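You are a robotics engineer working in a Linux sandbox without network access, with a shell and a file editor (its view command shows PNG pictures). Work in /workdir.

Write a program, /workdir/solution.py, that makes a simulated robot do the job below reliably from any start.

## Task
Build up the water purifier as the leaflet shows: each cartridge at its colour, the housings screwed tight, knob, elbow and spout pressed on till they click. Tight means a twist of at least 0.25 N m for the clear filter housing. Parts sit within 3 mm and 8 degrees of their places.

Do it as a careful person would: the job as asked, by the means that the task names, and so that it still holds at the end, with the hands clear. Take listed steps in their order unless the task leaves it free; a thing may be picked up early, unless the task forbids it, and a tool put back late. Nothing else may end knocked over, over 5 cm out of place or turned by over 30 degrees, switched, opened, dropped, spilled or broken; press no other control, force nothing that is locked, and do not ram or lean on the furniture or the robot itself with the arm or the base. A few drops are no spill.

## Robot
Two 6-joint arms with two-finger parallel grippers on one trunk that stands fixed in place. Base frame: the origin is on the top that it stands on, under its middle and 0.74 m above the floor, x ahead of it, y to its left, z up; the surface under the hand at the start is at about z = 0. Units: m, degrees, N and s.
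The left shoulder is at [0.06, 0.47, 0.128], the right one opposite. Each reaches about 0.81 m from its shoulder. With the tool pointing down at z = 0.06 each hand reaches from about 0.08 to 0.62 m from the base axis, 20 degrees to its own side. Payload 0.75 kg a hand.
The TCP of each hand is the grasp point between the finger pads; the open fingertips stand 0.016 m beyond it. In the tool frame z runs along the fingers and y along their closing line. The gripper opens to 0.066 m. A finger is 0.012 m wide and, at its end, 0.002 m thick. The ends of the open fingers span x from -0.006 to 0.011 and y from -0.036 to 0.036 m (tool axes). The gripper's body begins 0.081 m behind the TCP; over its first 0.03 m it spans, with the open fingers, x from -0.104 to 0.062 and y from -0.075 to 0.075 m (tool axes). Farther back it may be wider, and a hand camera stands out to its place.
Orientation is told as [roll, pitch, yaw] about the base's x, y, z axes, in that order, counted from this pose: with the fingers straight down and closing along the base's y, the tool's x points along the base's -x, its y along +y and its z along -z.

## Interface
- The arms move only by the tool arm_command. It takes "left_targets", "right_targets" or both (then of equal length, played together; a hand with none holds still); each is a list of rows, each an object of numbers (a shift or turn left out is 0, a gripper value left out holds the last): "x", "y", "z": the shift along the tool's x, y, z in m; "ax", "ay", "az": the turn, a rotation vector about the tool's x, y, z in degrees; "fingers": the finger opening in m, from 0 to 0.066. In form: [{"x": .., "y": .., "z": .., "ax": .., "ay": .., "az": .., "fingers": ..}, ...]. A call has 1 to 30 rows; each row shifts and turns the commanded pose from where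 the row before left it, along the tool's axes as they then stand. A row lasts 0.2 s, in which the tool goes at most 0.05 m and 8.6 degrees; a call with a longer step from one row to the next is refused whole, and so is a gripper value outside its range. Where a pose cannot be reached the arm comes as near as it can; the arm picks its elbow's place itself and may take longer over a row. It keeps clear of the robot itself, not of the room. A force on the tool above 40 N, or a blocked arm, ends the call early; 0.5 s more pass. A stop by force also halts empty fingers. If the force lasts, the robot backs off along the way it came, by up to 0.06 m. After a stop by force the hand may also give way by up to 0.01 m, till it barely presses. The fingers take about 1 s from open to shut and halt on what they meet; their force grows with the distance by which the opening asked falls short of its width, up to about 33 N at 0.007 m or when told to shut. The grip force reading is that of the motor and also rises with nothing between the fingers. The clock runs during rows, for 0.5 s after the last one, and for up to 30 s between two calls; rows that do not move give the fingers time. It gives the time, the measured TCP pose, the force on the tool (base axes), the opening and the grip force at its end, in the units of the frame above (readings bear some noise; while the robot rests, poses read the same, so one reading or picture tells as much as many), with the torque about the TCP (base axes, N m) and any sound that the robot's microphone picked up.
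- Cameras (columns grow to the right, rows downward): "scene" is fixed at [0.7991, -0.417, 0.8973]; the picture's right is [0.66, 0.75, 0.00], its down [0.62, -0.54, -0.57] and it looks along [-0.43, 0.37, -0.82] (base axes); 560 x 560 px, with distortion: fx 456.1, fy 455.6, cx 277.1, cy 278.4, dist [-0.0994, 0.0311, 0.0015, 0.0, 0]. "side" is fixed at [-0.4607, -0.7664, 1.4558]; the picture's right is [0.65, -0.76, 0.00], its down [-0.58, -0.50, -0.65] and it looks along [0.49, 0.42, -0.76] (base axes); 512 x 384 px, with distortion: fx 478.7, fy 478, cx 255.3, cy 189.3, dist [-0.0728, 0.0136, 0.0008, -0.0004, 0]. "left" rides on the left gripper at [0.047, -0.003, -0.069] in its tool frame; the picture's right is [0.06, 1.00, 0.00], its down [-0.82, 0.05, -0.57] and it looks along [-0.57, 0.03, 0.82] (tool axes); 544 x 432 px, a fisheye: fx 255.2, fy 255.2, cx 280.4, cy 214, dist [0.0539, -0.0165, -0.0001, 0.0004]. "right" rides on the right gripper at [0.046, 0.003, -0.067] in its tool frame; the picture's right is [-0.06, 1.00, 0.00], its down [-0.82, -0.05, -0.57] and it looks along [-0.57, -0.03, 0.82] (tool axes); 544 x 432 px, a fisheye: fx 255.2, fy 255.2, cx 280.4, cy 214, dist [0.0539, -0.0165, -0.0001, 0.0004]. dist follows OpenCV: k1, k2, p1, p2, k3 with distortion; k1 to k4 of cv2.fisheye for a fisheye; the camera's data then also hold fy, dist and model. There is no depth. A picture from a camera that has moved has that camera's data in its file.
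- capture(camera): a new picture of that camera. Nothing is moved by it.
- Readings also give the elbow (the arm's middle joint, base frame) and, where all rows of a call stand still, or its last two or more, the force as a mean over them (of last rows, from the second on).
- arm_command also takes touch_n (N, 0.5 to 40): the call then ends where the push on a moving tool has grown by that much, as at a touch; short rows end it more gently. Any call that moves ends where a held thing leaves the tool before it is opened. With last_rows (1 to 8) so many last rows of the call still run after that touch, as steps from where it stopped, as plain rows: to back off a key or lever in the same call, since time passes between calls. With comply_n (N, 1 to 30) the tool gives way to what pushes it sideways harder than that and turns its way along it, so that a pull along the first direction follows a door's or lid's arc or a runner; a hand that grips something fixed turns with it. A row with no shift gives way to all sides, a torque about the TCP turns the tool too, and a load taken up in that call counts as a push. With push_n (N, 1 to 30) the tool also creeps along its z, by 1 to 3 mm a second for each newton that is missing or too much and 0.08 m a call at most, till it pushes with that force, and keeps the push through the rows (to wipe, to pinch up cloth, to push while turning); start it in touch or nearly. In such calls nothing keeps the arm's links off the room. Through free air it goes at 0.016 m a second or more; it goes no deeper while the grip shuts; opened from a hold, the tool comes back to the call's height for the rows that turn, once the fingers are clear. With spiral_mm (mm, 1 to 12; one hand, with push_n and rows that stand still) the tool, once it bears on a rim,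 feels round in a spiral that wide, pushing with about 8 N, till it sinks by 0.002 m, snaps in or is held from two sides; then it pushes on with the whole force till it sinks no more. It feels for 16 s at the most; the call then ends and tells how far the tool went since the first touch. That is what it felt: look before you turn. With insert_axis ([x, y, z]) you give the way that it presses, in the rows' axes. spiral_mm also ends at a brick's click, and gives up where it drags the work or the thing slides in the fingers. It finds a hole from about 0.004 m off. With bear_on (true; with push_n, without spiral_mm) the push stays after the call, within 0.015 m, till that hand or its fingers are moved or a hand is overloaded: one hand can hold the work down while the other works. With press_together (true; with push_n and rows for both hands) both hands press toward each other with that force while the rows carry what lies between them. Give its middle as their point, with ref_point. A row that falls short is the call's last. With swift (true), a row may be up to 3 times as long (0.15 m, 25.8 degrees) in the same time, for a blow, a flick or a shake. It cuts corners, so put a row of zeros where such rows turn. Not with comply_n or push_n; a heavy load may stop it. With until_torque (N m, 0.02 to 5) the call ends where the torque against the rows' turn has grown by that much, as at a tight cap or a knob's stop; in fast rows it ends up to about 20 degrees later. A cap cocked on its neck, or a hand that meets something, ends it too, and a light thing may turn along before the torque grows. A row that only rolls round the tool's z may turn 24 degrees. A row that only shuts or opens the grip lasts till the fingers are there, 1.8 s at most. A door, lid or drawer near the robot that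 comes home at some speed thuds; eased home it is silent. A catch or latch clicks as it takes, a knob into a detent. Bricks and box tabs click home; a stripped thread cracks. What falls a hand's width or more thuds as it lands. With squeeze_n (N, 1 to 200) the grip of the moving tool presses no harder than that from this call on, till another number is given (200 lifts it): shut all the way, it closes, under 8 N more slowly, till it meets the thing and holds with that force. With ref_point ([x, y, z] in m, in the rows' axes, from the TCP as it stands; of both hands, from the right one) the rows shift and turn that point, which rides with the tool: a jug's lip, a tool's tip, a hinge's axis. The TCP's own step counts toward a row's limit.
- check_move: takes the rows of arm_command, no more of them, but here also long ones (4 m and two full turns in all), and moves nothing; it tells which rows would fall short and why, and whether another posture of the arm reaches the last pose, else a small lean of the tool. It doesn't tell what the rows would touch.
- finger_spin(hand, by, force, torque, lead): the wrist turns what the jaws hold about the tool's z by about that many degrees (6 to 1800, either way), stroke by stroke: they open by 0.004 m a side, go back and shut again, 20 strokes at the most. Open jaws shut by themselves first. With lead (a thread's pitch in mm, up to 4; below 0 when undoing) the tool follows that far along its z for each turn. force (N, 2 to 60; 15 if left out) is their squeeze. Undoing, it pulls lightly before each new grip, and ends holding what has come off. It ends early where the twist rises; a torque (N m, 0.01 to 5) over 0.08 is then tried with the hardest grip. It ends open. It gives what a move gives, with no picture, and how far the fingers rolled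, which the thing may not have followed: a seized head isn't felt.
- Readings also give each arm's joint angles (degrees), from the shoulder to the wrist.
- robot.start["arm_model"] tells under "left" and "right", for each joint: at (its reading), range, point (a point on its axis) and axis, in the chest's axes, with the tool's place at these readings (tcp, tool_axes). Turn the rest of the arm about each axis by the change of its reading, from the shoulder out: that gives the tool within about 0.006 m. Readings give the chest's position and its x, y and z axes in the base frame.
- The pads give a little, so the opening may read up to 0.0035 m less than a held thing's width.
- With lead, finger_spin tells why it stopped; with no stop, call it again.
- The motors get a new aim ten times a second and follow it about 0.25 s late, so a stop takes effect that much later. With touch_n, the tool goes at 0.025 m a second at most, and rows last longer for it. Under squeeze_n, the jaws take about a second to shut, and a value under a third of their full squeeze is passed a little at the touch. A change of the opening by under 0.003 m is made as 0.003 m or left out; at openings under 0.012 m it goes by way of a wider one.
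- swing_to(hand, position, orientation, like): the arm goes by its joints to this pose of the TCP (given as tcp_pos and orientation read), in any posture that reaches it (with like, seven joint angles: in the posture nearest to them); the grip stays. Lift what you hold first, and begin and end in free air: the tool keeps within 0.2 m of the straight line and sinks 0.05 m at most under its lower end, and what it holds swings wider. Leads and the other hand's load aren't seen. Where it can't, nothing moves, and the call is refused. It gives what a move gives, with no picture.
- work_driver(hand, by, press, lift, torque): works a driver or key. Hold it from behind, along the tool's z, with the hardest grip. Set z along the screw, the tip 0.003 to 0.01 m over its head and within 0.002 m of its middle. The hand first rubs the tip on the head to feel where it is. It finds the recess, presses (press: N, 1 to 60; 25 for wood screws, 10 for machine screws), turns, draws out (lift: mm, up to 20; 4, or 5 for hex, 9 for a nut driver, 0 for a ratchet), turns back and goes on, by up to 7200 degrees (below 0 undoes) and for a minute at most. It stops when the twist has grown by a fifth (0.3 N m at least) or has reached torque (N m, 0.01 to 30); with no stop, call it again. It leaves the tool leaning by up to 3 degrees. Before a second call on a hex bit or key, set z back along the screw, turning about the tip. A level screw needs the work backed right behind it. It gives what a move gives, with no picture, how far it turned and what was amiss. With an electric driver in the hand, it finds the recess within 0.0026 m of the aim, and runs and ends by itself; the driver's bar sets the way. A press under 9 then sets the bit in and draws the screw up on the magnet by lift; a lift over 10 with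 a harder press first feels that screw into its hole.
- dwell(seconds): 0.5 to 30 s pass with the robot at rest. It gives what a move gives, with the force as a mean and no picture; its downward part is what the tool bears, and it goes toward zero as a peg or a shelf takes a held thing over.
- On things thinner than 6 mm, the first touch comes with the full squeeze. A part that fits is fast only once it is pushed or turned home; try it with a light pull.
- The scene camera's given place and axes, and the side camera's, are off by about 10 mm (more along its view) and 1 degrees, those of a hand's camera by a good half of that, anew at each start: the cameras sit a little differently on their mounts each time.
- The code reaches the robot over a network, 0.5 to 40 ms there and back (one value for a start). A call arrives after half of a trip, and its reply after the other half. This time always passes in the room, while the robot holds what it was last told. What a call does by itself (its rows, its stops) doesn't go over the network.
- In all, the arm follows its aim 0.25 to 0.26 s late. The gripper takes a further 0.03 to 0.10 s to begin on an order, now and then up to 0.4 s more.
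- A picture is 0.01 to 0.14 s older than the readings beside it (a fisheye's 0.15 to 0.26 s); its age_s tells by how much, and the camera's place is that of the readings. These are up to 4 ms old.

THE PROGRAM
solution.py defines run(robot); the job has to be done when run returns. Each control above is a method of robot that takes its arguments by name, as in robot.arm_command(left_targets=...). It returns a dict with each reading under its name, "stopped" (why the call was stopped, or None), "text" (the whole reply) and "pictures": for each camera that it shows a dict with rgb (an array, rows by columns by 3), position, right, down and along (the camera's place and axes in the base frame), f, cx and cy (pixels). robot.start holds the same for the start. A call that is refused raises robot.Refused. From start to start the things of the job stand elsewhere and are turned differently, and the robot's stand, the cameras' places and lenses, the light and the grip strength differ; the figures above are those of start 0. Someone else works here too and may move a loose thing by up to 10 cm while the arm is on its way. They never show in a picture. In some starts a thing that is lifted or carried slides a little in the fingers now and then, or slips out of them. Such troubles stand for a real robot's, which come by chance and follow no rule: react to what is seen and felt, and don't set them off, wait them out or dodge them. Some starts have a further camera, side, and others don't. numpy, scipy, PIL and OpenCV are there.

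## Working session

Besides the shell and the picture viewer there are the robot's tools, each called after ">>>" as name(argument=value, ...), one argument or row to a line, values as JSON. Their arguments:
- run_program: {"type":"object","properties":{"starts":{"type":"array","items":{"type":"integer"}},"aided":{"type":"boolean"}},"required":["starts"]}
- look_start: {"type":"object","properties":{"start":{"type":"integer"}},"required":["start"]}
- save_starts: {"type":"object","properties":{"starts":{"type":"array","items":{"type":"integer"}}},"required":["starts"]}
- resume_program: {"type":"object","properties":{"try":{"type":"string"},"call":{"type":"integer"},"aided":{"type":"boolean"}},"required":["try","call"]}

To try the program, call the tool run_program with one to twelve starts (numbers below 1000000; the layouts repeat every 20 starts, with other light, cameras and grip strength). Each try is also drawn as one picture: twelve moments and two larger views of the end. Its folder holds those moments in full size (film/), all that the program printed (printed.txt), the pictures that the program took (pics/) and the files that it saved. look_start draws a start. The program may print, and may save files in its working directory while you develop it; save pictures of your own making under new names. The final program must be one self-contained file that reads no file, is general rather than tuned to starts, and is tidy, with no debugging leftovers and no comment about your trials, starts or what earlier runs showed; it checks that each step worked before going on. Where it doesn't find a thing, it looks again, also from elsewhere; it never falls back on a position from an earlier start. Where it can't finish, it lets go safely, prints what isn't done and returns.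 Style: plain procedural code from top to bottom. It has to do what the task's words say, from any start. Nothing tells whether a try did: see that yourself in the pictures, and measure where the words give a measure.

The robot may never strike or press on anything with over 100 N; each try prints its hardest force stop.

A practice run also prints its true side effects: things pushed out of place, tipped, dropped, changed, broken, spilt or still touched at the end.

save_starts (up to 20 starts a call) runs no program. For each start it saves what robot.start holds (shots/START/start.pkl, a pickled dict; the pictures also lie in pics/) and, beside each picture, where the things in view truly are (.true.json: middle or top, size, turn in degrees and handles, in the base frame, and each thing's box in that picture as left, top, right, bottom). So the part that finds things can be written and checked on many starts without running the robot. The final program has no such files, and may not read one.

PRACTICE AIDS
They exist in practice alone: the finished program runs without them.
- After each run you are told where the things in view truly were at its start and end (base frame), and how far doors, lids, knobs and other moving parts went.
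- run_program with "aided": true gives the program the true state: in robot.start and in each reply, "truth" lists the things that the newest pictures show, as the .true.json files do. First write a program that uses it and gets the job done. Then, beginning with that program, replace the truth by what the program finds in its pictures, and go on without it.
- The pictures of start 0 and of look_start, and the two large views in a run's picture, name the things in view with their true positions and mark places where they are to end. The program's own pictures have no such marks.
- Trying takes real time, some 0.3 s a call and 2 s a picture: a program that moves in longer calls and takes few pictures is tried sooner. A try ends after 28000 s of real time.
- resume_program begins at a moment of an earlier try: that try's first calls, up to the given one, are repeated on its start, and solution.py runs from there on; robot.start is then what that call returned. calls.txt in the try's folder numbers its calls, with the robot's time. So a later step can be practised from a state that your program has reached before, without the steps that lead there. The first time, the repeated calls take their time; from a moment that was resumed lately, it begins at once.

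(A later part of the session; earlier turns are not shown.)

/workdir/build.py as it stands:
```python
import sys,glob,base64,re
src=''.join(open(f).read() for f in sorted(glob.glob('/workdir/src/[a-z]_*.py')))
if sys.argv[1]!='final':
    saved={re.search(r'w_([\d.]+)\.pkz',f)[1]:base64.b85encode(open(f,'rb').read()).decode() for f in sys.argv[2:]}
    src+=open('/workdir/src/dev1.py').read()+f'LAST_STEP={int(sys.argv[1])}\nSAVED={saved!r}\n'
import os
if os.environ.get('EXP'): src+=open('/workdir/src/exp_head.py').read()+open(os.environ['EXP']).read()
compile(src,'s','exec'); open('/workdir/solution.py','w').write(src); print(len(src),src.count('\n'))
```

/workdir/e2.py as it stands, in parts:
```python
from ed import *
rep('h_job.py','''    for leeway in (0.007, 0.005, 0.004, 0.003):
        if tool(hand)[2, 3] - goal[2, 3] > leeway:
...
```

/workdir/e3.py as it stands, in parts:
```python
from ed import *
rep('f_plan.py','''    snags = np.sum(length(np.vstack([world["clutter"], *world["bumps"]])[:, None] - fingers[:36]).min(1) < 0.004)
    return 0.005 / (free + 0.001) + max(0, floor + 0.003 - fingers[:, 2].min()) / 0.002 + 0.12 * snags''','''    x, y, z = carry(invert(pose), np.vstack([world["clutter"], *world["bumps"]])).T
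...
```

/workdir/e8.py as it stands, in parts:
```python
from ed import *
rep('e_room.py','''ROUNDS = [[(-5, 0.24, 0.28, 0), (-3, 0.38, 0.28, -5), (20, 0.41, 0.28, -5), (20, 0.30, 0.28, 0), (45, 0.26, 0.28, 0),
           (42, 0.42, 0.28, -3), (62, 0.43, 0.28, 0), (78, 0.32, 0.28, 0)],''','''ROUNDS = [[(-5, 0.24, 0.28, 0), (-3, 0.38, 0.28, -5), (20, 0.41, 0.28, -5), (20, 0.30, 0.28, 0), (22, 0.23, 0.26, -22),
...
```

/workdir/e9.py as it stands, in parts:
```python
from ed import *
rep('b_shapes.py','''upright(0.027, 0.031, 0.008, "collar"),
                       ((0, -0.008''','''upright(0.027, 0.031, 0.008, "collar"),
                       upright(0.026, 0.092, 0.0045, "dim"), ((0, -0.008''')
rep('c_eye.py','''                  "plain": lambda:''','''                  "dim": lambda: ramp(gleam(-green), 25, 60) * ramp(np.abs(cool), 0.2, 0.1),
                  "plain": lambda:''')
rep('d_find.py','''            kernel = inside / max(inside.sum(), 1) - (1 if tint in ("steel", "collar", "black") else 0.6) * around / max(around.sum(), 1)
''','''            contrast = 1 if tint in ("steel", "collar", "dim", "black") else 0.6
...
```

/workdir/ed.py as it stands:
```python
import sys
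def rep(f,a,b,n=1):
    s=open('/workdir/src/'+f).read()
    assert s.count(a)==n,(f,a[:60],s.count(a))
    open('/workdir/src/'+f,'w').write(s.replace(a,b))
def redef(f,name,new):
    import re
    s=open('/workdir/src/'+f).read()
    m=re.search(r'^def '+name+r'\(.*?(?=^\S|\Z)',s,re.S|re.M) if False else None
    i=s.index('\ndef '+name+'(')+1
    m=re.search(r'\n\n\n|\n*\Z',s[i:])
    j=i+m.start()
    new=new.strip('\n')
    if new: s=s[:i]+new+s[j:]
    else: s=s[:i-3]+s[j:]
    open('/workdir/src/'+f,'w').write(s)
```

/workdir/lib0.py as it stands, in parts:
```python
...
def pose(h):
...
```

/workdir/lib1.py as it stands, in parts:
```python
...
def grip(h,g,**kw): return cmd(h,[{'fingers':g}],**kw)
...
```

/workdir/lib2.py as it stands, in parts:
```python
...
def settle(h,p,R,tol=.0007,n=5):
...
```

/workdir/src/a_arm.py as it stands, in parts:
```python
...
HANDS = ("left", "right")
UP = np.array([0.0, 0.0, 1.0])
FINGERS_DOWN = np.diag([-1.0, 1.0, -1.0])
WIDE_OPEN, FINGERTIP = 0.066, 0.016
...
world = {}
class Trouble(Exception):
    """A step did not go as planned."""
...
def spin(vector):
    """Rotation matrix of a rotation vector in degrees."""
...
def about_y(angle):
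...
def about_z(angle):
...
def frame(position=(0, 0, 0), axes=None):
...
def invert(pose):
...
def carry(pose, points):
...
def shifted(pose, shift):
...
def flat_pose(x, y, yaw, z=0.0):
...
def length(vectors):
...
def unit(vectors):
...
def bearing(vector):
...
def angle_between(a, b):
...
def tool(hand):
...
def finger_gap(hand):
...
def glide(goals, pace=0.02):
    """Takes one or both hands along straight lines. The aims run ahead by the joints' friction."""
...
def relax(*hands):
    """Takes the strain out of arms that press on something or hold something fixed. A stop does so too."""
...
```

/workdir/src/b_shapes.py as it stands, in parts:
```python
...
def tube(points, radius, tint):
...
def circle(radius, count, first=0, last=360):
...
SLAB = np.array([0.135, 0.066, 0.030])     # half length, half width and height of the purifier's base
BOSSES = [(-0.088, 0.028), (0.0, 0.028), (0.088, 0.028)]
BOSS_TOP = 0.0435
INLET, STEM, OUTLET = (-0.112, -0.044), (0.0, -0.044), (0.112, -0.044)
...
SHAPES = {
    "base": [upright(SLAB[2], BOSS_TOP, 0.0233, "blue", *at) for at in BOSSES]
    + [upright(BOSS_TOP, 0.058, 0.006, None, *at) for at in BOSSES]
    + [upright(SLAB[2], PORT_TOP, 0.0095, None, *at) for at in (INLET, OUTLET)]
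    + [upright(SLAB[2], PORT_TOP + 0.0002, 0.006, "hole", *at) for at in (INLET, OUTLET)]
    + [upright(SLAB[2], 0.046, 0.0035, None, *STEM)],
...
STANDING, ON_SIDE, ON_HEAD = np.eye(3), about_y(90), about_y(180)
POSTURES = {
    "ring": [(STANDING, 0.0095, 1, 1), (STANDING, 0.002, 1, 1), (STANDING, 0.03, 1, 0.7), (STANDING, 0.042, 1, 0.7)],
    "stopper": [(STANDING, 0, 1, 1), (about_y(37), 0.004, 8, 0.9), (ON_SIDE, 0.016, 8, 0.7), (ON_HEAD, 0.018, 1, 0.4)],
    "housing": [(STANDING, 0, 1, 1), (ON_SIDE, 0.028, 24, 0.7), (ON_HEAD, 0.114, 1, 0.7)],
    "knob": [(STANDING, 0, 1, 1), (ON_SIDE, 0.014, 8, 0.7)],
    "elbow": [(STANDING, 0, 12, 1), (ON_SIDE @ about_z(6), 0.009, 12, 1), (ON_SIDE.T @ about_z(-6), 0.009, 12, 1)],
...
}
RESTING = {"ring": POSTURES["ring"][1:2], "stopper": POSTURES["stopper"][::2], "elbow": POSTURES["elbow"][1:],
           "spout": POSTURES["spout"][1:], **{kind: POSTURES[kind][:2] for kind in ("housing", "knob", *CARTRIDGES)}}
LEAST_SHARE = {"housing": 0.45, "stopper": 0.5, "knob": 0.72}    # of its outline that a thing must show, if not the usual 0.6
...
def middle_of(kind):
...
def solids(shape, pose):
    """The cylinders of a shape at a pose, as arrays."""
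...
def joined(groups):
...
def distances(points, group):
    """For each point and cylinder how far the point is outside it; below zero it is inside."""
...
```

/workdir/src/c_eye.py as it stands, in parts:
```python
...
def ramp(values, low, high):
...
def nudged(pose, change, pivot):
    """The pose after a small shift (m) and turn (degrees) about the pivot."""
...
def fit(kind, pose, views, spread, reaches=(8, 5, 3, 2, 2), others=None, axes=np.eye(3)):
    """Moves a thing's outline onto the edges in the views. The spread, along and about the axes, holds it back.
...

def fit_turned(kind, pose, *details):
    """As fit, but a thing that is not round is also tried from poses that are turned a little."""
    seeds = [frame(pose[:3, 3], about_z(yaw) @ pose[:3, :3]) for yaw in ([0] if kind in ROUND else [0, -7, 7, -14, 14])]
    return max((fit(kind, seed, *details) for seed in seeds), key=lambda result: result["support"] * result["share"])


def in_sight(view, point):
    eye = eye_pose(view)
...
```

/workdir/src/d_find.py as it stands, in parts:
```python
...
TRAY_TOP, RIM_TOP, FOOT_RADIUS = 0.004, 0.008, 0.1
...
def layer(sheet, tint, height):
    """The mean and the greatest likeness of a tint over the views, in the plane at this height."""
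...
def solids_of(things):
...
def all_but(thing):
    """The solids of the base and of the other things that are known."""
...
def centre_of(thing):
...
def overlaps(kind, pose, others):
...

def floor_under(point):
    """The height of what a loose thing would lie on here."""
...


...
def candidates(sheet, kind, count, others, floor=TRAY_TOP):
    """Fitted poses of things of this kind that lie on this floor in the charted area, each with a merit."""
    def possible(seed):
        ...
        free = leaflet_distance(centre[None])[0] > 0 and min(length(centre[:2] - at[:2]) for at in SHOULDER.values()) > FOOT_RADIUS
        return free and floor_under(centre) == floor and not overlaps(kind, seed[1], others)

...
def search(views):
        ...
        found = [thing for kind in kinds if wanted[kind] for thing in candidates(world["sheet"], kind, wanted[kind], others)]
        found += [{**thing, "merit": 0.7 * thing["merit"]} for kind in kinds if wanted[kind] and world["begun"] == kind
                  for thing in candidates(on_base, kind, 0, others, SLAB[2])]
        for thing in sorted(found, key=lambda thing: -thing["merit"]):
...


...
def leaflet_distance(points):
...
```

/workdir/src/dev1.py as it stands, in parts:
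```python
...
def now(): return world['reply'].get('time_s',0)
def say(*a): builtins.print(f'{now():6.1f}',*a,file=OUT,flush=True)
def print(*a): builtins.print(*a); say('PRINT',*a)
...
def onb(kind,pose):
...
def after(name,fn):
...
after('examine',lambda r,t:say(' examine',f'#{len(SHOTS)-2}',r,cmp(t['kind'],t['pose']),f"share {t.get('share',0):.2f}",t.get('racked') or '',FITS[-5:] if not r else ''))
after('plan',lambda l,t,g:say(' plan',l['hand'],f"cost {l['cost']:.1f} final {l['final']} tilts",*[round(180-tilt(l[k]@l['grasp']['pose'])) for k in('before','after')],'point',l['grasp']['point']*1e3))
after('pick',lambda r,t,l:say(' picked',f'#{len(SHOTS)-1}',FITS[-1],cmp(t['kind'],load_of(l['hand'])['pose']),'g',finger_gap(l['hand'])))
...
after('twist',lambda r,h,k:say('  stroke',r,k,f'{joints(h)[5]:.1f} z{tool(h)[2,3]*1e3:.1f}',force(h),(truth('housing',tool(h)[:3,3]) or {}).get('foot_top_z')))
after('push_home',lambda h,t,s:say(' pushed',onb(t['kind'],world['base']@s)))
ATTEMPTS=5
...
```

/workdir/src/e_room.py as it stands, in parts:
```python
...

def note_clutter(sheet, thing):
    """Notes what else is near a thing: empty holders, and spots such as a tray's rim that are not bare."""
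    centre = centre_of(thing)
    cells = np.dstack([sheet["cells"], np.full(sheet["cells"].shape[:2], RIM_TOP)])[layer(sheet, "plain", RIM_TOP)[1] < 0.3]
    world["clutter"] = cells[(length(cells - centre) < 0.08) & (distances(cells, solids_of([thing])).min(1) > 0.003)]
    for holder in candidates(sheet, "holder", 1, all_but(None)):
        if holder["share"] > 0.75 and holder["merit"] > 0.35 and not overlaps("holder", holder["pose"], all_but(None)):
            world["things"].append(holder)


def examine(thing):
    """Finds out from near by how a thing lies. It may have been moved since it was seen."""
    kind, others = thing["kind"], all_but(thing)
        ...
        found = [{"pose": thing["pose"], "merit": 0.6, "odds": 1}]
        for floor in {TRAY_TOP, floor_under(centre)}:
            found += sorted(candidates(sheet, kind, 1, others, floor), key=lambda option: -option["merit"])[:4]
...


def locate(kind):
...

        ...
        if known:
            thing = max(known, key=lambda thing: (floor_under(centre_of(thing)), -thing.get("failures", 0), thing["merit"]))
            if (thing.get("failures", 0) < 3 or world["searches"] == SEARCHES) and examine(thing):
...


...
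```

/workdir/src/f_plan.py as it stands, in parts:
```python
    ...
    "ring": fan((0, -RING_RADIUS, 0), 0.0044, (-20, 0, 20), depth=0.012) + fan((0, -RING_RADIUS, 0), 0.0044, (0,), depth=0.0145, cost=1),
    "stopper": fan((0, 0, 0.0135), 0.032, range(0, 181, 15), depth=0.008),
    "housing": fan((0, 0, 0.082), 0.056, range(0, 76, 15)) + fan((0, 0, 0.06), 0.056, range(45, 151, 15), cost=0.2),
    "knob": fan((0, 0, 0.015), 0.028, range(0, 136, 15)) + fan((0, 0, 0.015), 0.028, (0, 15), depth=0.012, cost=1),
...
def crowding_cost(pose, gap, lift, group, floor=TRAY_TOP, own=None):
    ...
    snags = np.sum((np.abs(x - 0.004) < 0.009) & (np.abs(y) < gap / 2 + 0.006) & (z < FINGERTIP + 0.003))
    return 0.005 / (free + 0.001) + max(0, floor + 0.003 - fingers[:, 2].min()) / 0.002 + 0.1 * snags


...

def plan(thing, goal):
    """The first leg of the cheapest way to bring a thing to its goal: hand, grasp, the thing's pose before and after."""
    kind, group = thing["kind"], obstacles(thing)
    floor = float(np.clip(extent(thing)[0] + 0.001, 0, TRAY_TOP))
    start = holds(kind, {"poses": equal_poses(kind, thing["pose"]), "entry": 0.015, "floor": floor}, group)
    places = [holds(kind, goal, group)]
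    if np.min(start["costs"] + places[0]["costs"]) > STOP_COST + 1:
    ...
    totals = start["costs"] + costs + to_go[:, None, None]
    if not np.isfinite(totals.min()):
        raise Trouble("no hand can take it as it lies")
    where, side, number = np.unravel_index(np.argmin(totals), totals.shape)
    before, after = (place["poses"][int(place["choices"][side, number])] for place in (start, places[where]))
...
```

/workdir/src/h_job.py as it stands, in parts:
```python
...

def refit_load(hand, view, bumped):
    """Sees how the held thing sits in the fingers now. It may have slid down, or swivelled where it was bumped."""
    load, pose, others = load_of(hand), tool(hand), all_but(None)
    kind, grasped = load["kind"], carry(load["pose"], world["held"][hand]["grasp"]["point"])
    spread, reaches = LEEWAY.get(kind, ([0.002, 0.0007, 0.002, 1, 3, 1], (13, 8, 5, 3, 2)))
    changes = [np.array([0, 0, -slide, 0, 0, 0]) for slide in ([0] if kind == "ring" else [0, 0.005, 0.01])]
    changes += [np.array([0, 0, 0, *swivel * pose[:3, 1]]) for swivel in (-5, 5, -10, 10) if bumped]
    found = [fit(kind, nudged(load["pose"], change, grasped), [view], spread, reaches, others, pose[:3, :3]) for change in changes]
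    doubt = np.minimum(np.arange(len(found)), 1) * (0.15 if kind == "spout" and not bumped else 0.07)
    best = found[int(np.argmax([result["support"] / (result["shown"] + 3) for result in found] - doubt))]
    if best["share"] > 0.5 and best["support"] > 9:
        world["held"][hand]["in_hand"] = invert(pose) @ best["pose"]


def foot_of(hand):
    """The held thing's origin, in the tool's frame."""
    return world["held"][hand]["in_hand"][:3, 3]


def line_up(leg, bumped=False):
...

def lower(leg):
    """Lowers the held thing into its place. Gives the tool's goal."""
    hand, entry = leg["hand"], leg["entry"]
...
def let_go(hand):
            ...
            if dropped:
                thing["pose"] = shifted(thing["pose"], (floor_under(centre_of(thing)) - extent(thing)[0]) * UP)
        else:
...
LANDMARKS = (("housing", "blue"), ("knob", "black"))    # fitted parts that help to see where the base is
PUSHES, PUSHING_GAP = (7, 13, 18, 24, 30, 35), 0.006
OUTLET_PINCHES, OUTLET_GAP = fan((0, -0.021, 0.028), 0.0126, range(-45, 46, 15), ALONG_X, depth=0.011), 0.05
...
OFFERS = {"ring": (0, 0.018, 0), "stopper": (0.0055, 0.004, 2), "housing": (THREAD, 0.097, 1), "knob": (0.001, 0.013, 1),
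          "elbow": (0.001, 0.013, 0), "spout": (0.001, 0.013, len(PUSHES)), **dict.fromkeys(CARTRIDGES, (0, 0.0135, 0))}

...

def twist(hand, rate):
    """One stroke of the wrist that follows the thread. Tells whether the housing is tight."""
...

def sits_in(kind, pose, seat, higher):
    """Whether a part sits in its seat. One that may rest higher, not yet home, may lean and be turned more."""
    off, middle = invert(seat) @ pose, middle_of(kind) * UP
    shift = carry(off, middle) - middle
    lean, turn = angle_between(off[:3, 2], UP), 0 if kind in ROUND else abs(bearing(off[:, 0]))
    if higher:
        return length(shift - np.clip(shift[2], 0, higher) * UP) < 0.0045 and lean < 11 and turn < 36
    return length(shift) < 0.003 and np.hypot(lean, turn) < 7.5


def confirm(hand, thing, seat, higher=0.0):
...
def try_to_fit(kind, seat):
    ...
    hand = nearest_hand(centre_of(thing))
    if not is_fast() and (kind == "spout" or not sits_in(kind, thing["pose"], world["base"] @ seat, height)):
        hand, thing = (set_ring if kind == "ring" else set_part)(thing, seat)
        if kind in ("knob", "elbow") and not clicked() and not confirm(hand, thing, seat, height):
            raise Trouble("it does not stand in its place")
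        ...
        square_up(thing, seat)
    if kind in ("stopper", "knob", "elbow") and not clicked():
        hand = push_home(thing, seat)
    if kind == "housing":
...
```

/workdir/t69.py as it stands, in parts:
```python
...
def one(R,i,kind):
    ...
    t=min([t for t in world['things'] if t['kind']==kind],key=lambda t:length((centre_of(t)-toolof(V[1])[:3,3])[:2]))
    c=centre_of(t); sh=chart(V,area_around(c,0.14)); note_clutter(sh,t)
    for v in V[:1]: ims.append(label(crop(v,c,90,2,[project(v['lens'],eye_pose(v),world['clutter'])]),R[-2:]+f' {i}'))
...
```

View /workdir/m.png

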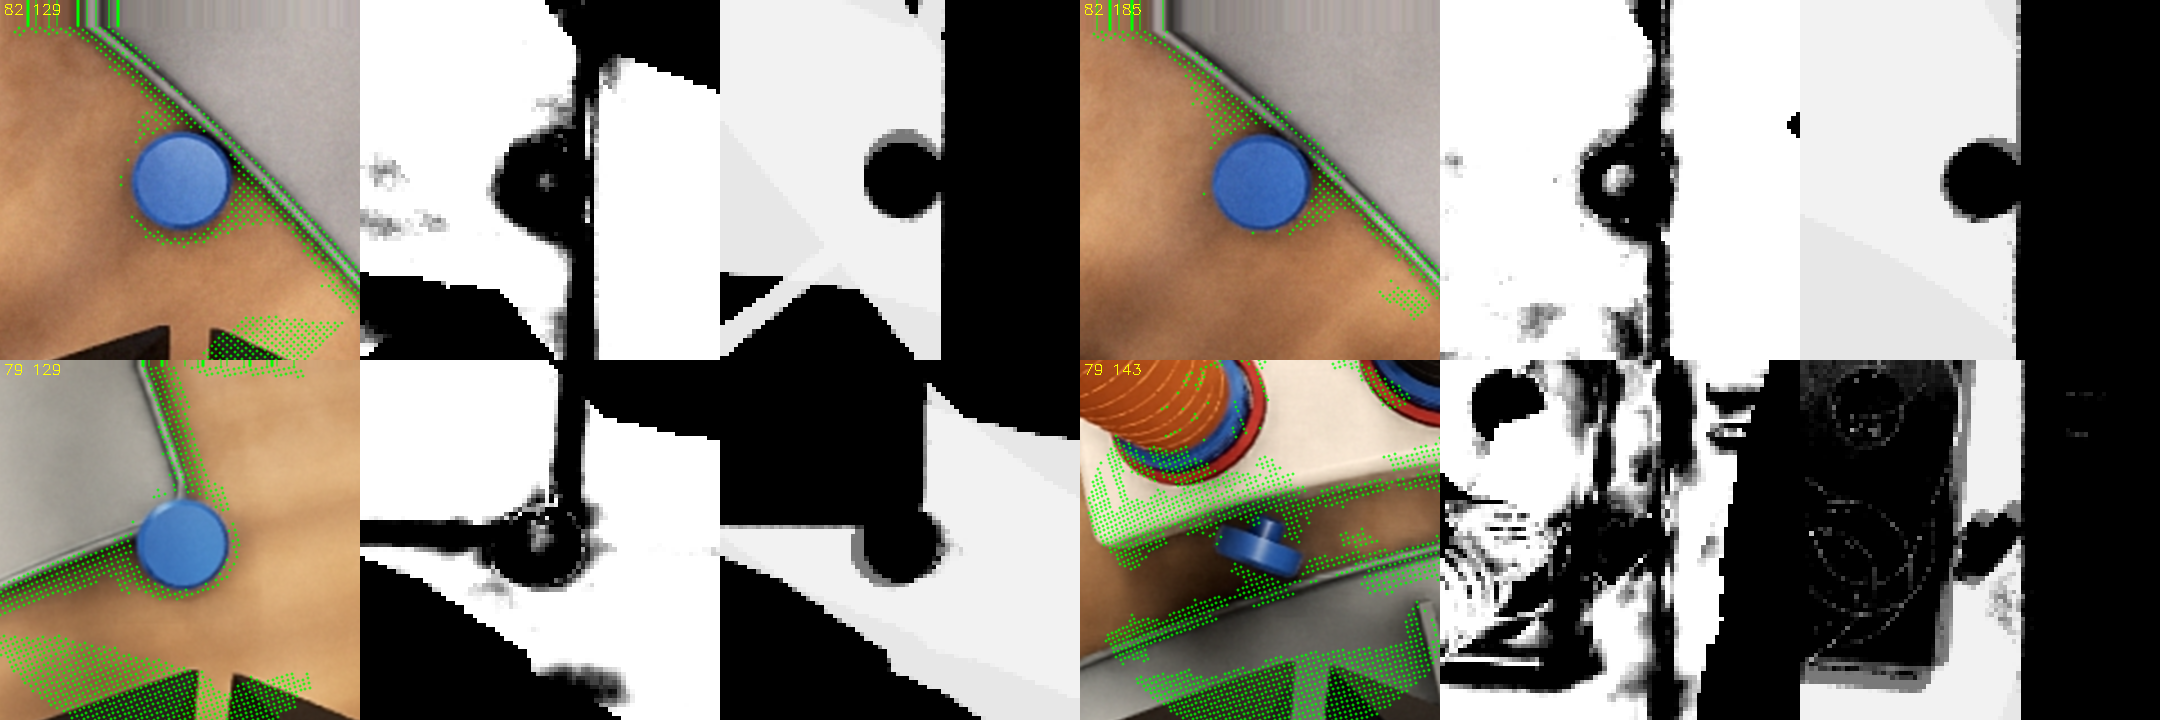

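```bash
cd /workdir && cp -r src src_bak_041 && cat > e10.py <<'EOF'
from ed import *
# --- spout: push on the collar
rep('h_job.py','''"spout": (0.001, 0.013, len(PUSHES))''','''"spout": (0.001, 0.013, 2)''')
rep('h_job.py','''def twist(hand, rate):''','''def push_collar(spout, seat):
    """Pushes the spout home by its collar. The fingers come aslant from the side, under the neck, and close on the tube."""
    hand, corner = nearest_hand(centre_of(spout)), np.array([0.01, 0, FINGERTIP])
    pinches = [seat @ flat_pose(0, 0, yaw) @ frame([0.003, 0, 0.035], about_y(-tilt) @ FINGERS_DOWN) @ frame(-corner)
               for yaw in range(0, 360, 10) for tilt in (45, 55)]
    group = joined([obstacles(spout), solids(SHAPES["spout"][4:], spout["pose"])])
    cost, choice = easiest(hand, [world["base"] @ pinch for pinch in pinches], COLLAR_GAP, 0.004, group)
    if not np.isfinite(cost):
        raise Trouble("no hand reaches its collar")
    goal = world["base"] @ pinches[choice]
    aside = shifted(goal, 0.01 * UP - 0.04 * unit(goal[:3, 2] * [1, 1, 0]))
    give_way_to(hand)
    grip(COLLAR_GAP, hand)
    travel(hand, aside)
    try:
        glide({hand: goal}, 0.006)
        settle(hand, goal, corner)
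        grip(0, hand)
        if abs(finger_gap(hand) - 0.008) > 0.003:
            raise Trouble("the fingers have missed its tube")
        press(hand, goal, corner, PUSHES[1:])
    finally:
        relax(hand)
        grip(COLLAR_GAP, hand)
        glide({hand: aside}, 0.008)
    rise(hand, 0.06)
    return hand


def twist(hand, rate):''')
rep('h_job.py','''PUSHES, PUSHING_GAP = (7, 13, 18, 24, 30, 35), 0.006''','''PUSHES, PUSHING_GAP, COLLAR_GAP = (7, 13, 18, 24, 30, 35), 0.006, 0.026''')
rep('h_job.py','''    if not is_fast() and (kind == "spout" or not sits_in(kind, thing["pose"], world["base"] @ seat, height)):''',
'''    if not is_fast() and not sits_in(kind, thing["pose"], world["base"] @ seat, height):''')
rep('h_job.py','''        if kind in ("knob", "elbow") and not clicked() and not confirm''','''        if kind in SNAPS and not clicked() and not confirm''')
rep('h_job.py','''    if kind in ("stopper", "knob", "elbow") and not clicked():
        hand = push_home(thing, seat)''','''    if kind in ("stopper", *SNAPS) and not clicked():
        hand = (push_collar if kind == "spout" else push_home)(thing, seat)''')
redef('h_job.py','sits_in','''
def sits_in(kind, pose, seat, higher):
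    """Whether a part sits in its seat. One that may rest higher, not yet home, may lean more, and the elbow be turned."""
    off, middle = invert(seat) @ pose, (0.015 if higher and kind == "spout" else middle_of(kind)[2]) * UP
    shift = carry(off, middle) - middle
    lean, turn = angle_between(off[:3, 2], UP), 0 if kind in ROUND else abs(bearing(off[:, 0]))
    if higher:
        return length(shift - np.clip(shift[2], 0, higher) * UP) < 0.0045 and lean < 11 and turn < (36 if kind == "elbow" else 6)
    return length(shift) < 0.003 and np.hypot(lean, turn) < 7.5
''')
redef('c_eye.py','fit_turned','''
def fit_turned(kind, pose, *details):
    """As fit, but a thing that is not round is also tried from poses that are turned a little, the spout also tipped."""
    yaws, tips = [0] if kind in ROUND else [0, -7, 7, -14, 14], [0, 2.5, 5, -2.5] if kind == "spout" else [0]
    seeds = [frame(pose[:3, 3], about_z(yaw) @ pose[:3, :3] @ spin([tip, 0, 0])) for yaw in yaws for tip in tips]
    return max((fit(kind, seed, *details) for seed in seeds), key=lambda result: result["support"] * result["share"])
''')
# --- rims
redef('e_room.py','note_clutter','''
def note_clutter(sheet, thing):
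    """Notes what else is near a thing: empty holders, spots on the trays that are not bare and, above all, their rims."""
    cells, wood = np.dstack([sheet["cells"], np.full(sheet["cells"].shape[:2], RIM_TOP)]), layer(sheet, "wood", RIM_TOP)[1]
    weights = (wood < 0.5) * ((layer(sheet, "plain", RIM_TOP)[1] < 0.3) + 2 * (cv2.dilate(wood, np.ones((5, 5))) > 0.5))
    cells = np.repeat(cells.reshape(-1, 3), weights.ravel(), 0)
    outside = np.min([distances(cells + height * UP, solids_of([thing])).min(1) for height in (0, 0.008)], 0) > 0.004
    world["clutter"] = cells[outside & (length(cells - centre_of(thing)) < 0.08)]
    for holder in candidates(sheet, "holder", 1, all_but(None)):
        if holder["share"] > 0.75 and holder["merit"] > 0.35 and not overlaps("holder", holder["pose"], all_but(None)):
            world["things"].append(holder)
''')
rep('f_plan.py','''+ 0.1 * snags''','''+ 0.07 * snags''')
EOF
python3 e10.py && python3 t69.py && cat res.sh && ls runs/041_start77/*.pkz && grep -n "#160" runs/039*/out.txt runs/041*/out.txt runs/035*/out.txt | grep "(0.0, 0)" | cut -c1-150
```

```text
#!/bin/bash
# res.sh run time laststep
python3 build.py ${3:-15} runs/$1/w_$2.pkz; grep " $2 s" runs/$1/calls.txt
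runs/041_start77/w_1026.3.pkz
runs/041_start77/w_1201.0.pkz
runs/041_start77/w_1285.3.pkz
runs/041_start77/w_1365.7.pkz
runs/041_start77/w_263.5.pkz
runs/041_start77/w_324.2.pkz
runs/041_start77/w_362.1.pkz
runs/041_start77/w_401.9.pkz
runs/041_start77/w_441.0.pkz
runs/041_start77/w_480.1.pkz
runs/041_start77/w_519.5.pkz
runs/041_start77/w_566.6.pkz
runs/041_start77/w_632.6.pkz
runs/041_start77/w_686.1.pkz
runs/041_start77/w_834.3.pkz
runs/041_start77/out.txt:296:1329.3   base #160 (0.0, 0) 0.0 d [0. 0. 0.] 0.0
runs/035_start71/out.txt:296:1257.5   load #160 [(0.0, 0), (0.0, 0), (0.0, 0)] d [0. 0. 0.] [0. 0. 0.]
```

View /workdir/m.png

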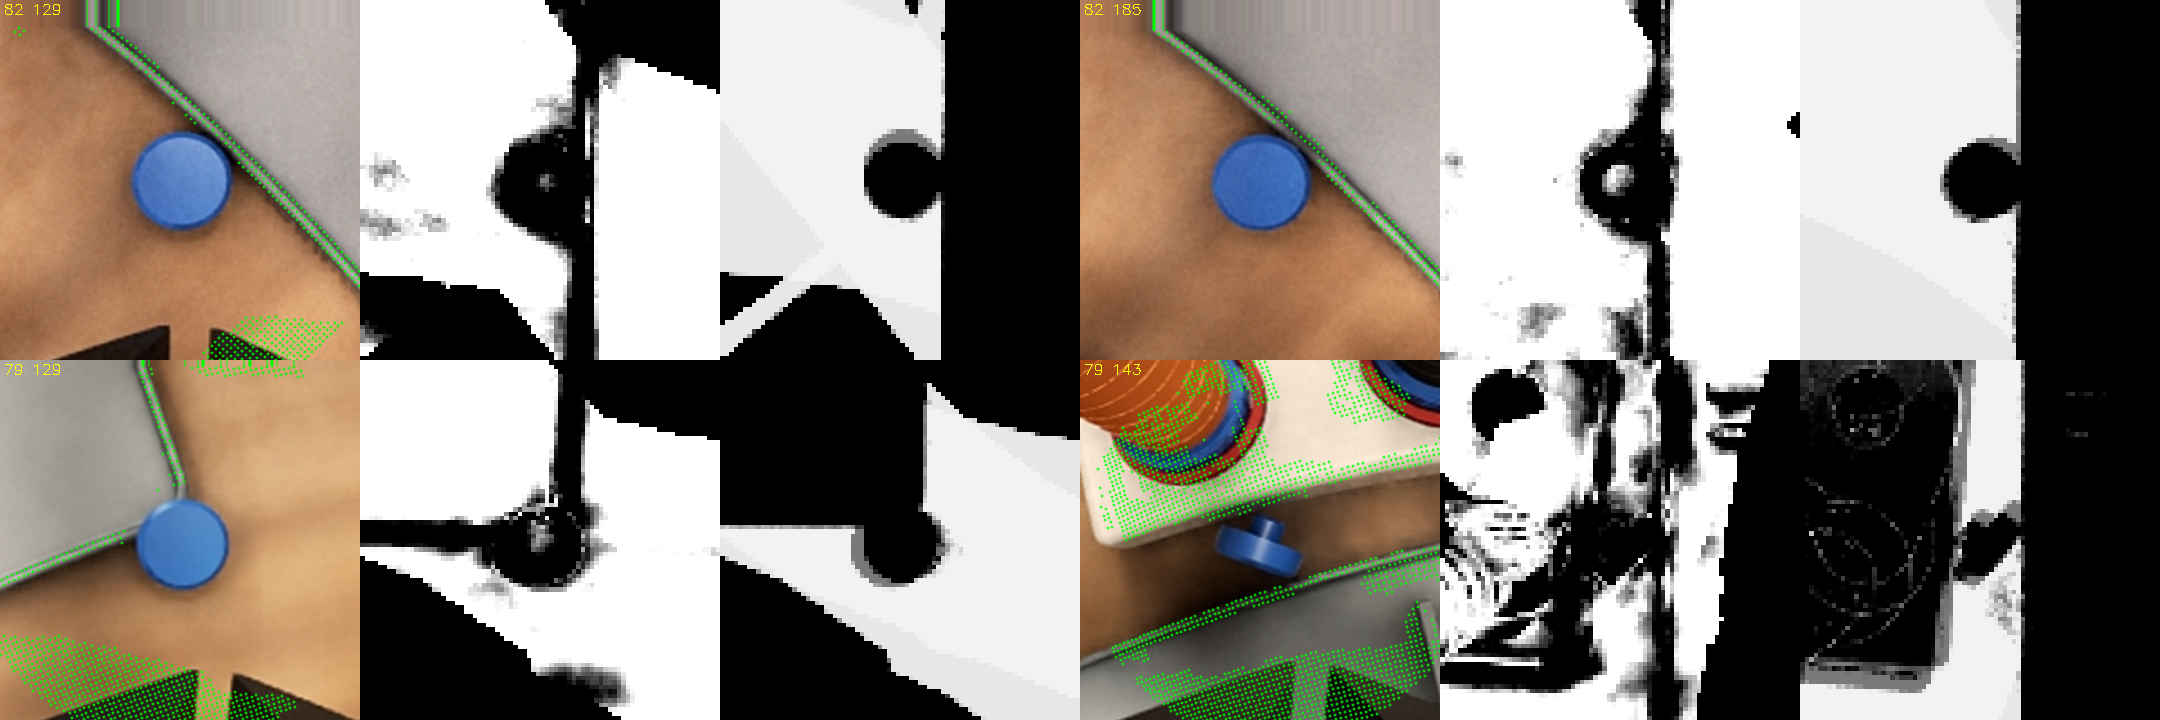

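```bash
cd /workdir && sed -n 290,300p runs/035_start71/out.txt | cut -c1-170; cat > e11.py <<'EOF'
from ed import *
redef('h_job.py','refit_load','''
def refit_load(hand, view, bumped):
    """Sees how the held thing sits in the fingers now. It may have slid down, or swivelled where it was bumped.

    Where it does not show there, it is sought farther before and behind the middle of the pads."""
    load, pose, others = load_of(hand), tool(hand), all_but(None)
    kind, grasped = load["kind"], carry(load["pose"], world["held"][hand]["grasp"]["point"])
    spread, reaches = LEEWAY.get(kind, ([0.002, 0.0007, 0.002, 1, 3, 1], (13, 8, 5, 3, 2)))
    near = [np.array([0, 0, -slide, 0, 0, 0]) for slide in ([0] if kind == "ring" else [0, 0.005, 0.01])]
    near += [np.array([0, 0, 0, *swivel * pose[:3, 1]]) for swivel in (-5, 5, -10, 10) if bumped]
    far = [np.array([*aside * pose[:3, 0] - slide * UP, 0, 0, 0]) for aside in (-0.004, 0.004, -0.008, 0.008) for slide in (0, 0.005)]
    for changes, least in (near, 0.5), (far, 0.65):
        found = [fit(kind, nudged(load["pose"], change, grasped), [view], spread, reaches, others, pose[:3, :3]) for change in changes]
        doubt = np.minimum(np.arange(len(found)), 1) * (0.15 if kind == "spout" and not bumped else 0.07)
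        best = found[int(np.argmax([result["support"] / (result["shown"] + 3) for result in found] - doubt))]
        if best["share"] > least and best["support"] > 9:
            world["held"][hand]["in_hand"] = invert(pose) @ best["pose"]
            return
''')
redef('d_find.py','floor_under','''
def floors_under(point):
    """The heights of what a loose thing could lie on here, from low to high. A stopper may rest on its cartridge."""
    local = carry(invert(world["base"]), point)[:2]
    if world["begun"] == "stopper" and length(local - BOSSES).min() < 0.019:
        return [SLAB[2], CARTRIDGE_TOP]
    return [SLAB[2] if np.all(np.abs(local) < SLAB[:2]) else TRAY_TOP]
''')
rep('b_shapes.py','BOSS_TOP = 0.0435','BOSS_TOP, CARTRIDGE_TOP = 0.0435, 0.1295')
rep('d_find.py','''free and floor_under(centre) == floor and''','''free and floor in floors_under(centre) and''')
rep('d_find.py','''        found += [{**thing, "merit": 0.7 * thing["merit"]} for kind in kinds if wanted[kind] and world["begun"] == kind
                  for thing in candidates(on_base, kind, 0, others, SLAB[2])]''','''        found += [{**thing, "merit": 0.7 * thing["merit"]} for kind in kinds if wanted[kind] and world["begun"] == kind
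                  for floor in floors_under(carry(world["base"], [*BOSSES[0], 0])) for thing in candidates(on_base, kind, 0, others, floor)]''')
rep('e_room.py','''for floor in {TRAY_TOP, floor_under(centre)}:''','''for floor in {TRAY_TOP, *floors_under(centre)}:''')
rep('e_room.py','''(floor_under(centre_of(thing)), -thing''','''(floors_under(centre_of(thing))[0], -thing''')
rep('h_job.py','''(floor_under(centre_of(thing)) - extent''','''(floors_under(centre_of(thing))[-1] - extent''')
# --- lifting a thing out of a tight spot
rep('f_plan.py','''def plan(thing, goal):
    """The first leg of the cheapest way to bring a thing to its goal: hand, grasp, the thing's pose before and after."""
    kind, group = thing["kind"], obstacles(thing)
    floor = float(np.clip(extent(thing)[0] + 0.001, 0, TRAY_TOP))
    start = holds(kind, {"poses": equal_poses(kind, thing["pose"]), "entry": 0.015, "floor": floor}, group)
''','''def floor_of(thing):
    return float(np.clip(extent(thing)[0] + 0.001, 0, TRAY_TOP))


def rough_hold(thing):
    """Any way to get the fingers around a thing's middle, however it may then sit between them."""
    group, own, centre, options = obstacles(thing), solids_of([thing]), centre_of(thing), []
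    tips, lift = np.array([0.004, 0, FINGERTIP - 0.004]), extent(thing)[1] - centre[2] + 0.025
    for hand, tilt, closing, roll in itertools.product(HANDS, range(0, 61, 15), range(0, 360, 15), (0, 180)):
        axes = about_z(closing) @ about_y(-tilt) @ about_z(roll) @ FINGERS_DOWN
        middles, bulge = own["start"] + own["axis"] * own["length"][:, None] / 2, own["axis"] @ axes[:, 1]
        reach = np.abs(bulge) * own["length"] / 2 + np.sqrt(np.maximum(1 - bulge ** 2, 0)) * own["radius"]
        low, high = np.min((middles - centre) @ axes[:, 1] - reach), np.max((middles - centre) @ axes[:, 1] + reach)
        point = centre + (low + high) / 2 * axes[:, 1]
        pose = frame(point - axes @ tips, axes)
        grasp = {"pose": invert(thing["pose"]) @ pose, "point": carry(invert(thing["pose"]), point), "width": high - low, "rough": True}
        cost = easiest(hand, [pose], opening_for(grasp), lift, group, floor_of(thing), [own])[0] + ramp(high - low, 0.04, 0.06)
        options.append({"hand": hand, "grasp": grasp, "before": thing["pose"], "after": None, "final": False, "cost": cost})
    best = min(options, key=lambda option: option["cost"])
    if not np.isfinite(best["cost"]):
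        raise Trouble("no hand can take it as it lies")
    return best


def plan(thing, goal):
    """The first leg of the cheapest way to bring a thing to its goal: hand, grasp, the thing's pose before and after.

    Where there is no such way, the leg only gets the thing out of where it lies."""
    kind, group = thing["kind"], obstacles(thing)
    start = holds(kind, {"poses": equal_poses(kind, thing["pose"]), "entry": 0.015, "floor": floor_of(thing)}, group)
''')
rep('f_plan.py','''    if not np.isfinite(totals.min()):
        raise Trouble("no hand can take it as it lies")
''','''    if not np.isfinite(totals.min()):
        return rough_hold(thing)
''')
rep('f_plan.py','''    "stopper": fan((0, 0, 0.0135), 0.032, range(0, 181, 15), depth=0.008),''','''    "stopper": fan((0, 0, 0.0135), 0.032, range(0, 181, 15), depth=0.008)
    + fan((0, 0, 0.012), 0.032, range(30, 151, 15), depth=0.0135, cost=1.5),''')
rep('h_job.py','''    grip(0, hand)
    closing, point''','''    grip(0, hand)
    if "rough" in grasp:
        grasp["width"] = max(finger_gap(hand) + 0.0015, 0.005)
    closing, point''')
rep('h_job.py','''        lower(leg)
        release(leg["hand"]).update''','''        if leg["after"] is None:
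            put_aside(leg["hand"])
        else:
            lower(leg)
        release(leg["hand"]).update''')
rep('dev1.py','''for k in('before','after')]''','''for k in('before','after') if l[k] is not None]''')
rep('dev1.py','''after('push_home',''','''after('push_collar',lambda h,t,s:say(' pushed',onb(t['kind'],world['base']@s)))
after('push_home',''')
EOF
python3 e11.py && cat > t70.py <<'EOF'
from dev import *
from multiprocessing import Pool
import zlib
w,_,_=pickle.loads(zlib.decompress(open('runs/041_start79/w_702.5.pkz','rb').read())); world.update(w); world['begun']='stopper'
world['things']=[t for t in world['things'] if t['kind']!='stopper']; world['clutter']=np.zeros((0,3)); world['bumps']=[]
def go(k):
    r=np.random.default_rng(k); rank=k%4; axes,h,_,_=POSTURES['stopper'][rank]
    while True:
        x,y=(r.uniform(0.15,0.45),r.uniform(0.05,0.13)) if k<40 else (r.uniform(0.22,0.56),r.uniform(0.12,0.55))
        pose=frame([x,y,h],about_z(r.uniform(0,360))@axes); t={'kind':'stopper','pose':pose}
        pts=np.concatenate([carry(pose,circle(0.016,13)+0.012*UP),carry(pose,circle(0.0065,7))])
        if length(np.maximum(np.abs(carry(invert(world['base']),pts))-SLAB,0)).min()>0.001 and leaflet_distance(pts).min()>0 and distances(pts,obstacles()).min()>0: break
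    world['things'].append(t); seat=frame([*BOSSES[k%3],0.1268]); t0=time.time()
    try:
        l=plan(t,{'poses':[world['base']@p for p in turns_of(seat)],'entry':0.004,'on_base':True}); s=f"{l['hand']} {l['cost']:.1f} {'final' if l['final'] else 'ROUGH' if l['after'] is None else 'stop'}"
    except Trouble: s='NONE'
    forget(t); return f"{k} r{rank} {carry(invert(world['base']),centre_of(t))[:2]*1e3//1} {s} {time.time()-t0:.0f}s"
with Pool(2) as P: L=P.map(go,range(64))
for i in range(0,64,4): print(' | '.join(L[i:i+4]))
EOF
time python3 t70.py
```

```text
1234.3  CONFIRMED ('knob', 1.0, 28) onbase [  0.  -44.   43.5] t0.0 | true [  0.1 -44.1  44. ] y124 t0 z[0.034, 0.053]
1234.3 ===== elbow cpu 69 calls 871 pics 157
1242.8   holders [[430.0, -213.0, 11.0], [242.0, -450.0, 11.0], [401.0, -259.0, 11.0], [303.0, -450.0, 11.0], [329.0, -299.0, 12.0]]
1242.8  examine #157 True elbow [ 350.7 -267.5   11.3] y-86 t90 | err [ 0.7 -1.3 -0.7] y-89.0 t90 share 0.84  
1242.8  plan right cost 20.6 final False tilts 6 6 point [  0. -19.  27.]
1254.9  picked #159 ('elbow', 0.67, 22) elbow [ 352.5 -266.7   43.6] y-88 t90 | err [ 0.5 -1.5 -1.4] y-86.0 t90 g 0.0116
1257.5   load #160 [(0.0, 0), (0.0, 0), (0.0, 0)] d [0. 0. 0.] [0. 0. 0.]
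1259.5  lined up onbase [  21.4 -350.2   26.6] t90.0 | true [  18.5 -350.6   28. ] y-143 t90 z[0.017, 0.039]
1260.8  lowered onbase [  19.8 -351.1   10.7] t90.1 | true [  16.5 -350.7   12. ] y-145 t90 z[0.001, 0.023] F[-1.1, 0.3, 7.0] T[-0.12, 0.22, -0.07] g0.0116
1263.5  released onbase [  19.8 -351.1   10.7] t90.1 | true [  16.5 -350.7   12. ] y-145 t90 z[0.001, 0.023]
1269.4   holders [[430.0, -213.0, 11.0], [242.0, -450.0, 11.0], [401.0, -259.0, 11.0], [303.0, -450.0, 11.0], [329.0, -299.0, 12.0]]
0 r0 [-101.  105.] left 1.4 final 1s | 1 r1 [ 49. 134.] left 1.2 final 1s | 2 r2 [-77.  81.] left 9.1 stop 3s | 3 r3 [25. 99.] left 0.8 ROUGH 3s
4 r0 [178. 106.] left 1.1 final 1s | 5 r1 [130. 125.] left 2.2 final 0s | 6 r2 [52. 88.] left 7.0 final 3s | 7 r3 [ 81. 129.] left 0.3 ROUGH 3s
8 r0 [ -9. 128.] left 1.1 final 1s | 9 r1 [154.  83.] left 2.5 final 1s | 10 r2 [190.  75.] right 6.0 final 3s | 11 r3 [-65.  83.] left 1.3 ROUGH 3s
12 r0 [-31. 122.] left 1.0 final 1s | 13 r1 [155. 127.] left 1.5 final 0s | 14 r2 [144.  83.] left 7.3 stop 2s | 15 r3 [102. 124.] left 0.4 ROUGH 3s
16 r0 [67. 90.] left 1.7 final 1s | 17 r1 [147.  73.] left 2.9 final 0s | 18 r2 [ 12. 117.] left 3.8 final 0s | 19 r3 [ 19. 125.] left 0.4 ROUGH 3s
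20 r0 [-19.  84.] left 2.6 final 1s | 21 r1 [129. 104.] left 2.3 final 0s | 22 r2 [101.  95.] left 9.5 stop 3s | 23 r3 [103. 110.] left 0.5 ROUGH 3s
24 r0 [48. 99.] left 1.4 final 1s | 25 r1 [194. 134.] left 2.5 final 0s | 26 r2 [ 99. 121.] left 4.7 final 2s | 27 r3 [107.  84.] left 1.2 ROUGH 3s
28 r0 [149. 134.] left 0.9 final 0s | 29 r1 [21. 82.] left 1.1 ROUGH 3s | 30 r2 [-25.  86.] left 0.9 ROUGH 3s | 31 r3 [170.  70.] left 0.6 ROUGH 3s
32 r0 [-56.  90.] left 1.9 final 1s | 33 r1 [34. 95.] left 4.9 final 2s | 34 r2 [-105.  119.] left 3.8 final 0s | 35 r3 [-2. 86.] left 1.4 ROUGH 3s
36 r0 [ 16. 105.] left 1.5 final 1s | 37 r1 [111. 115.] left 1.4 final 0s | 38 r2 [ 92. 135.] left 3.2 final 0s | 39 r3 [46. 97.] left 0.7 ROUGH 3s
40 r0 [184. 436.] left 0.9 final 0s | 41 r1 [261. 479.] left 1.1 final 0s | 42 r2 [215. 321.] left 3.1 final 0s | 43 r3 [183. 155.] left 0.4 ROUGH 3s
44 r0 [ -5. 230.] left 0.9 final 0s | 45 r1 [138. 355.] left 1.1 final 0s | 46 r2 [265. 186.] left 3.2 final 0s | 47 r3 [186. 462.] left 0.1 ROUGH 2s
48 r0 [ 72. 383.] left 0.9 final 0s | 49 r1 [ 59. 384.] left 1.6 final 0s | 50 r2 [190. 494.] left 3.7 final 0s | 51 r3 [271. 277.] left 0.1 ROUGH 3s
52 r0 [150. 381.] left 0.9 final 0s | 53 r1 [-63. 429.] left 2.1 final 0s | 54 r2 [ 26. 350.] left 2.9 final 0s | 55 r3 [212. 515.] left 0.1 ROUGH 3s
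56 r0 [209. 146.] left 1.6 final 0s | 57 r1 [181. 333.] left 1.1 final 0s | 58 r2 [ 34. 511.] left 2.7 final 0s | 59 r3 [131. 488.] left 0.1 ROUGH 2s
60 r0 [ 73. 138.] left 1.0 final 1s | 61 r1 [ 58. 453.] left 1.3 final 0s | 62 r2 [144. 446.] left 2.7 final 0s | 63 r3 [115. 558.] left 0.1 ROUGH 3s
real	0m43.011s
user	1m23.495s
sys	0m0.282s
```

```bash
cd /workdir && cat > t71.py <<'EOF'
exec(open('t70.py').read().split('def go')[0])
t={'kind':'stopper','pose':frame([0.4,0.35,0.018],ON_HEAD)}; g=obstacles()
s=holds('stopper',{'poses':equal_poses('stopper',t['pose']),'entry':0.015,'floor':floor_of(t)},g); print(s['costs'][0].round(1))
for p in stopping_places('stopper',g)[1:3]: print(p['poses'][0][:3,3],holds('stopper',p,g)['costs'][0].round(1))
print(extent(t),floor_of(t))
for gr in GRASPS['stopper'][26:]:
    P=t['pose']@gr['pose']; print(round(180-np.degrees(np.arccos(P[2,2]))),carry(P,finger_points(0.048))[:,2].min().round(4),end='; ')
EOF
python3 t71.py
```

```text
[inf inf inf inf inf inf inf inf inf inf inf inf inf inf inf inf inf inf inf inf inf inf inf inf inf inf inf inf inf inf inf inf inf inf inf inf inf inf inf inf inf 4.4 2.5 3.4]
[0.341 0.33  0.02 ] [inf inf inf inf inf inf inf 1.3 0.4 1.  0.2 0.8 0.1 0.7 0.2 0.7 1.1 1.4 1.8 inf inf inf inf inf inf inf inf inf inf 2.  1.1 1.7 0.9 1.6 0.9 1.5 1.  1.5 1.5 1.8 2.3 inf inf inf]
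[0.342 0.326 0.02 ] [inf inf inf inf inf inf inf 1.3 0.4 0.9 0.2 0.7 0.2 0.6 0.3 0.6 0.7 0.8 1.3 inf inf inf inf inf inf inf inf inf inf 2.1 1.2 1.7 1.  1.5 0.9 1.3 1.1 1.4 1.4 1.6 2.  inf inf inf]
(np.float64(9.999999960041972e-13), np.float64(0.018)) 0.001000000001
150 -0.0775; 150 -0.077; 135 -0.0714; 135 -0.0707; 120 -0.0601; 120 -0.0592; 105 -0.0443; 105 -0.0433; 90 -0.025; 90 -0.024; 75 -0.0084; 75 -0.0065; 60 0.0004; 60 -0.0013; 45 0.0007; 45 -0.0007; 30 0.0013; 30 0.0003; 
```

```bash
cd /workdir && python3 - <<'EOF'
from ed import *
rep('b_shapes.py','''RESTING = {"ring": POSTURES["ring"][1:2], "stopper": POSTURES["stopper"][::2], "elbow": POSTURES["elbow"][1:],
           "spout": POSTURES["spout"][1:], **{kind''','''RESTING = {"ring": POSTURES["ring"][1:2], "stopper": [*POSTURES["stopper"][::2], (about_y(99), 0.0184, 8, 0.7)],
           "elbow": POSTURES["elbow"][1:], "spout": POSTURES["spout"][1:],
           **{kind''')
EOF
sed -i 's/range(64))/[k for k in range(64) if k%4==3])/; s/range(0,64,4)/range(0,16,4)/' t70.py; python3 t70.py; ./res.sh 041_start77 1365.7
```

```text
3 r3 [25. 99.] left 11.0 stop 4s | 7 r3 [ 81. 129.] left 10.5 stop 4s | 11 r3 [-65.  83.] left 11.5 stop 4s | 15 r3 [102. 124.] left 10.8 stop 4s
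19 r3 [ 19. 125.] left 10.6 stop 4s | 23 r3 [103. 110.] left 10.7 stop 4s | 27 r3 [107.  84.] left 11.2 stop 4s | 31 r3 [170.  70.] left 11.4 stop 4s
35 r3 [-2. 86.] left 11.0 stop 4s | 39 r3 [46. 97.] left 11.0 stop 4s | 43 r3 [183. 155.] left 10.7 stop 4s | 47 r3 [186. 462.] left 10.4 stop 4s
51 r3 [271. 277.] left 10.7 stop 4s | 55 r3 [212. 515.] left 10.4 stop 4s | 59 r3 [131. 488.] left 10.4 stop 4s | 63 r3 [115. 558.] left 10.6 stop 4s
1011773 2262
1114 1365.7 s dwell
1115 1365.7 s capture
```

>>> resume_program(
  try="041_start77",
  call=1114,
  aided=true,
)

```text
start 77: the program ran to its end; ended at 1709 s after 322 calls; force stops 4, the hardest at 49 N; side effects: none; picture: runs/042_start77/film.png
truly, at the start (base frame, m): purifier base middle [0.301, 0.052, 0.029], turned 21.0 degrees; red sealing ring middle [0.26, 0.423, 0.013], turned -90.0 degrees; white filter cartridge middle [0.448, 0.355, 0.047], turned 57.0 degrees; blue cartridge stopper middle [0.345, 0.423, 0.013], turned -90.0 degrees; red sealing ring middle [0.26, 0.335, 0.013], turned -90.0 degrees; black filter cartridge middle [0.46, 0.229, 0.047], turned -33.0 degrees; blue cartridge stopper middle [0.391, 0.294, 0.013], turned 100.0 degrees; red sealing ring middle [0.26, 0.247, 0.013], turned -90.0 degrees; orange filter cartridge middle [0.399, 0.442, 0.047], turned -14.0 degrees; blue cartridge stopper middle [0.397, 0.217, 0.013], turned 136.0 degrees; clear filter housing middle [0.408, -0.176, 0.032], turned 171.0 degrees; clear filter housing middle [0.43, -0.275, 0.061], turned -90.0 degrees; clear filter housing middle [0.433, -0.369, 0.032], turned -26.0 degrees; blue inlet elbow middle [0.353, -0.326, 0.012], turned -140.0 degrees; black flow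 knob middle [0.298, -0.338, 0.014], turned 106.0 degrees; swan neck spout middle [0.309, -0.205, 0.076], turned -90.0 degrees
truly, at the end (base frame, m): purifier base middle [0.249, 0.004, 0.029], turned -5.0 degrees; red sealing ring middle [0.338, 0.024, 0.032], turned -57.0 degrees; white filter cartridge middle [0.163, 0.038, 0.087], turned -8.0 degrees; blue cartridge stopper middle [0.339, 0.023, 0.13], turned 116.0 degrees; red sealing ring middle [0.251, 0.031, 0.032], turned -65.0 degrees; black filter cartridge middle [0.251, 0.031, 0.087], turned 67.0 degrees; blue cartridge stopper middle [0.163, 0.039, 0.13], turned 64.0 degrees; red sealing ring middle [0.163, 0.039, 0.032], turned -64.0 degrees; orange filter cartridge middle [0.339, 0.024, 0.087], turned -64.0 degrees; blue cartridge stopper middle [0.251, 0.032, 0.13], turned -78.0 degrees; clear filter housing middle [0.339, 0.024, 0.094], turned -91.0 degrees; clear filter housing middle [0.163, 0.039, 0.091], turned -54.0 degrees; clear filter housing middle [0.251, 0.032, 0.091], turned -85.0 degrees; blue inlet elbow middle [0.072, -0.068, 0.008], turned 116.0 degrees; black flow knob middle [0.245, -0.04, 0.044], turned -63.0 degrees; swan neck spout middle [0.341, -0.073, 0.095], turned -30.0 degrees
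spout: the right hand does not reach there
spout: it did not click
spout: it is not to be found
spout: it is not to be found
spout: it is not to be found
Stopped: it could not be fitted
Not done: spout
```

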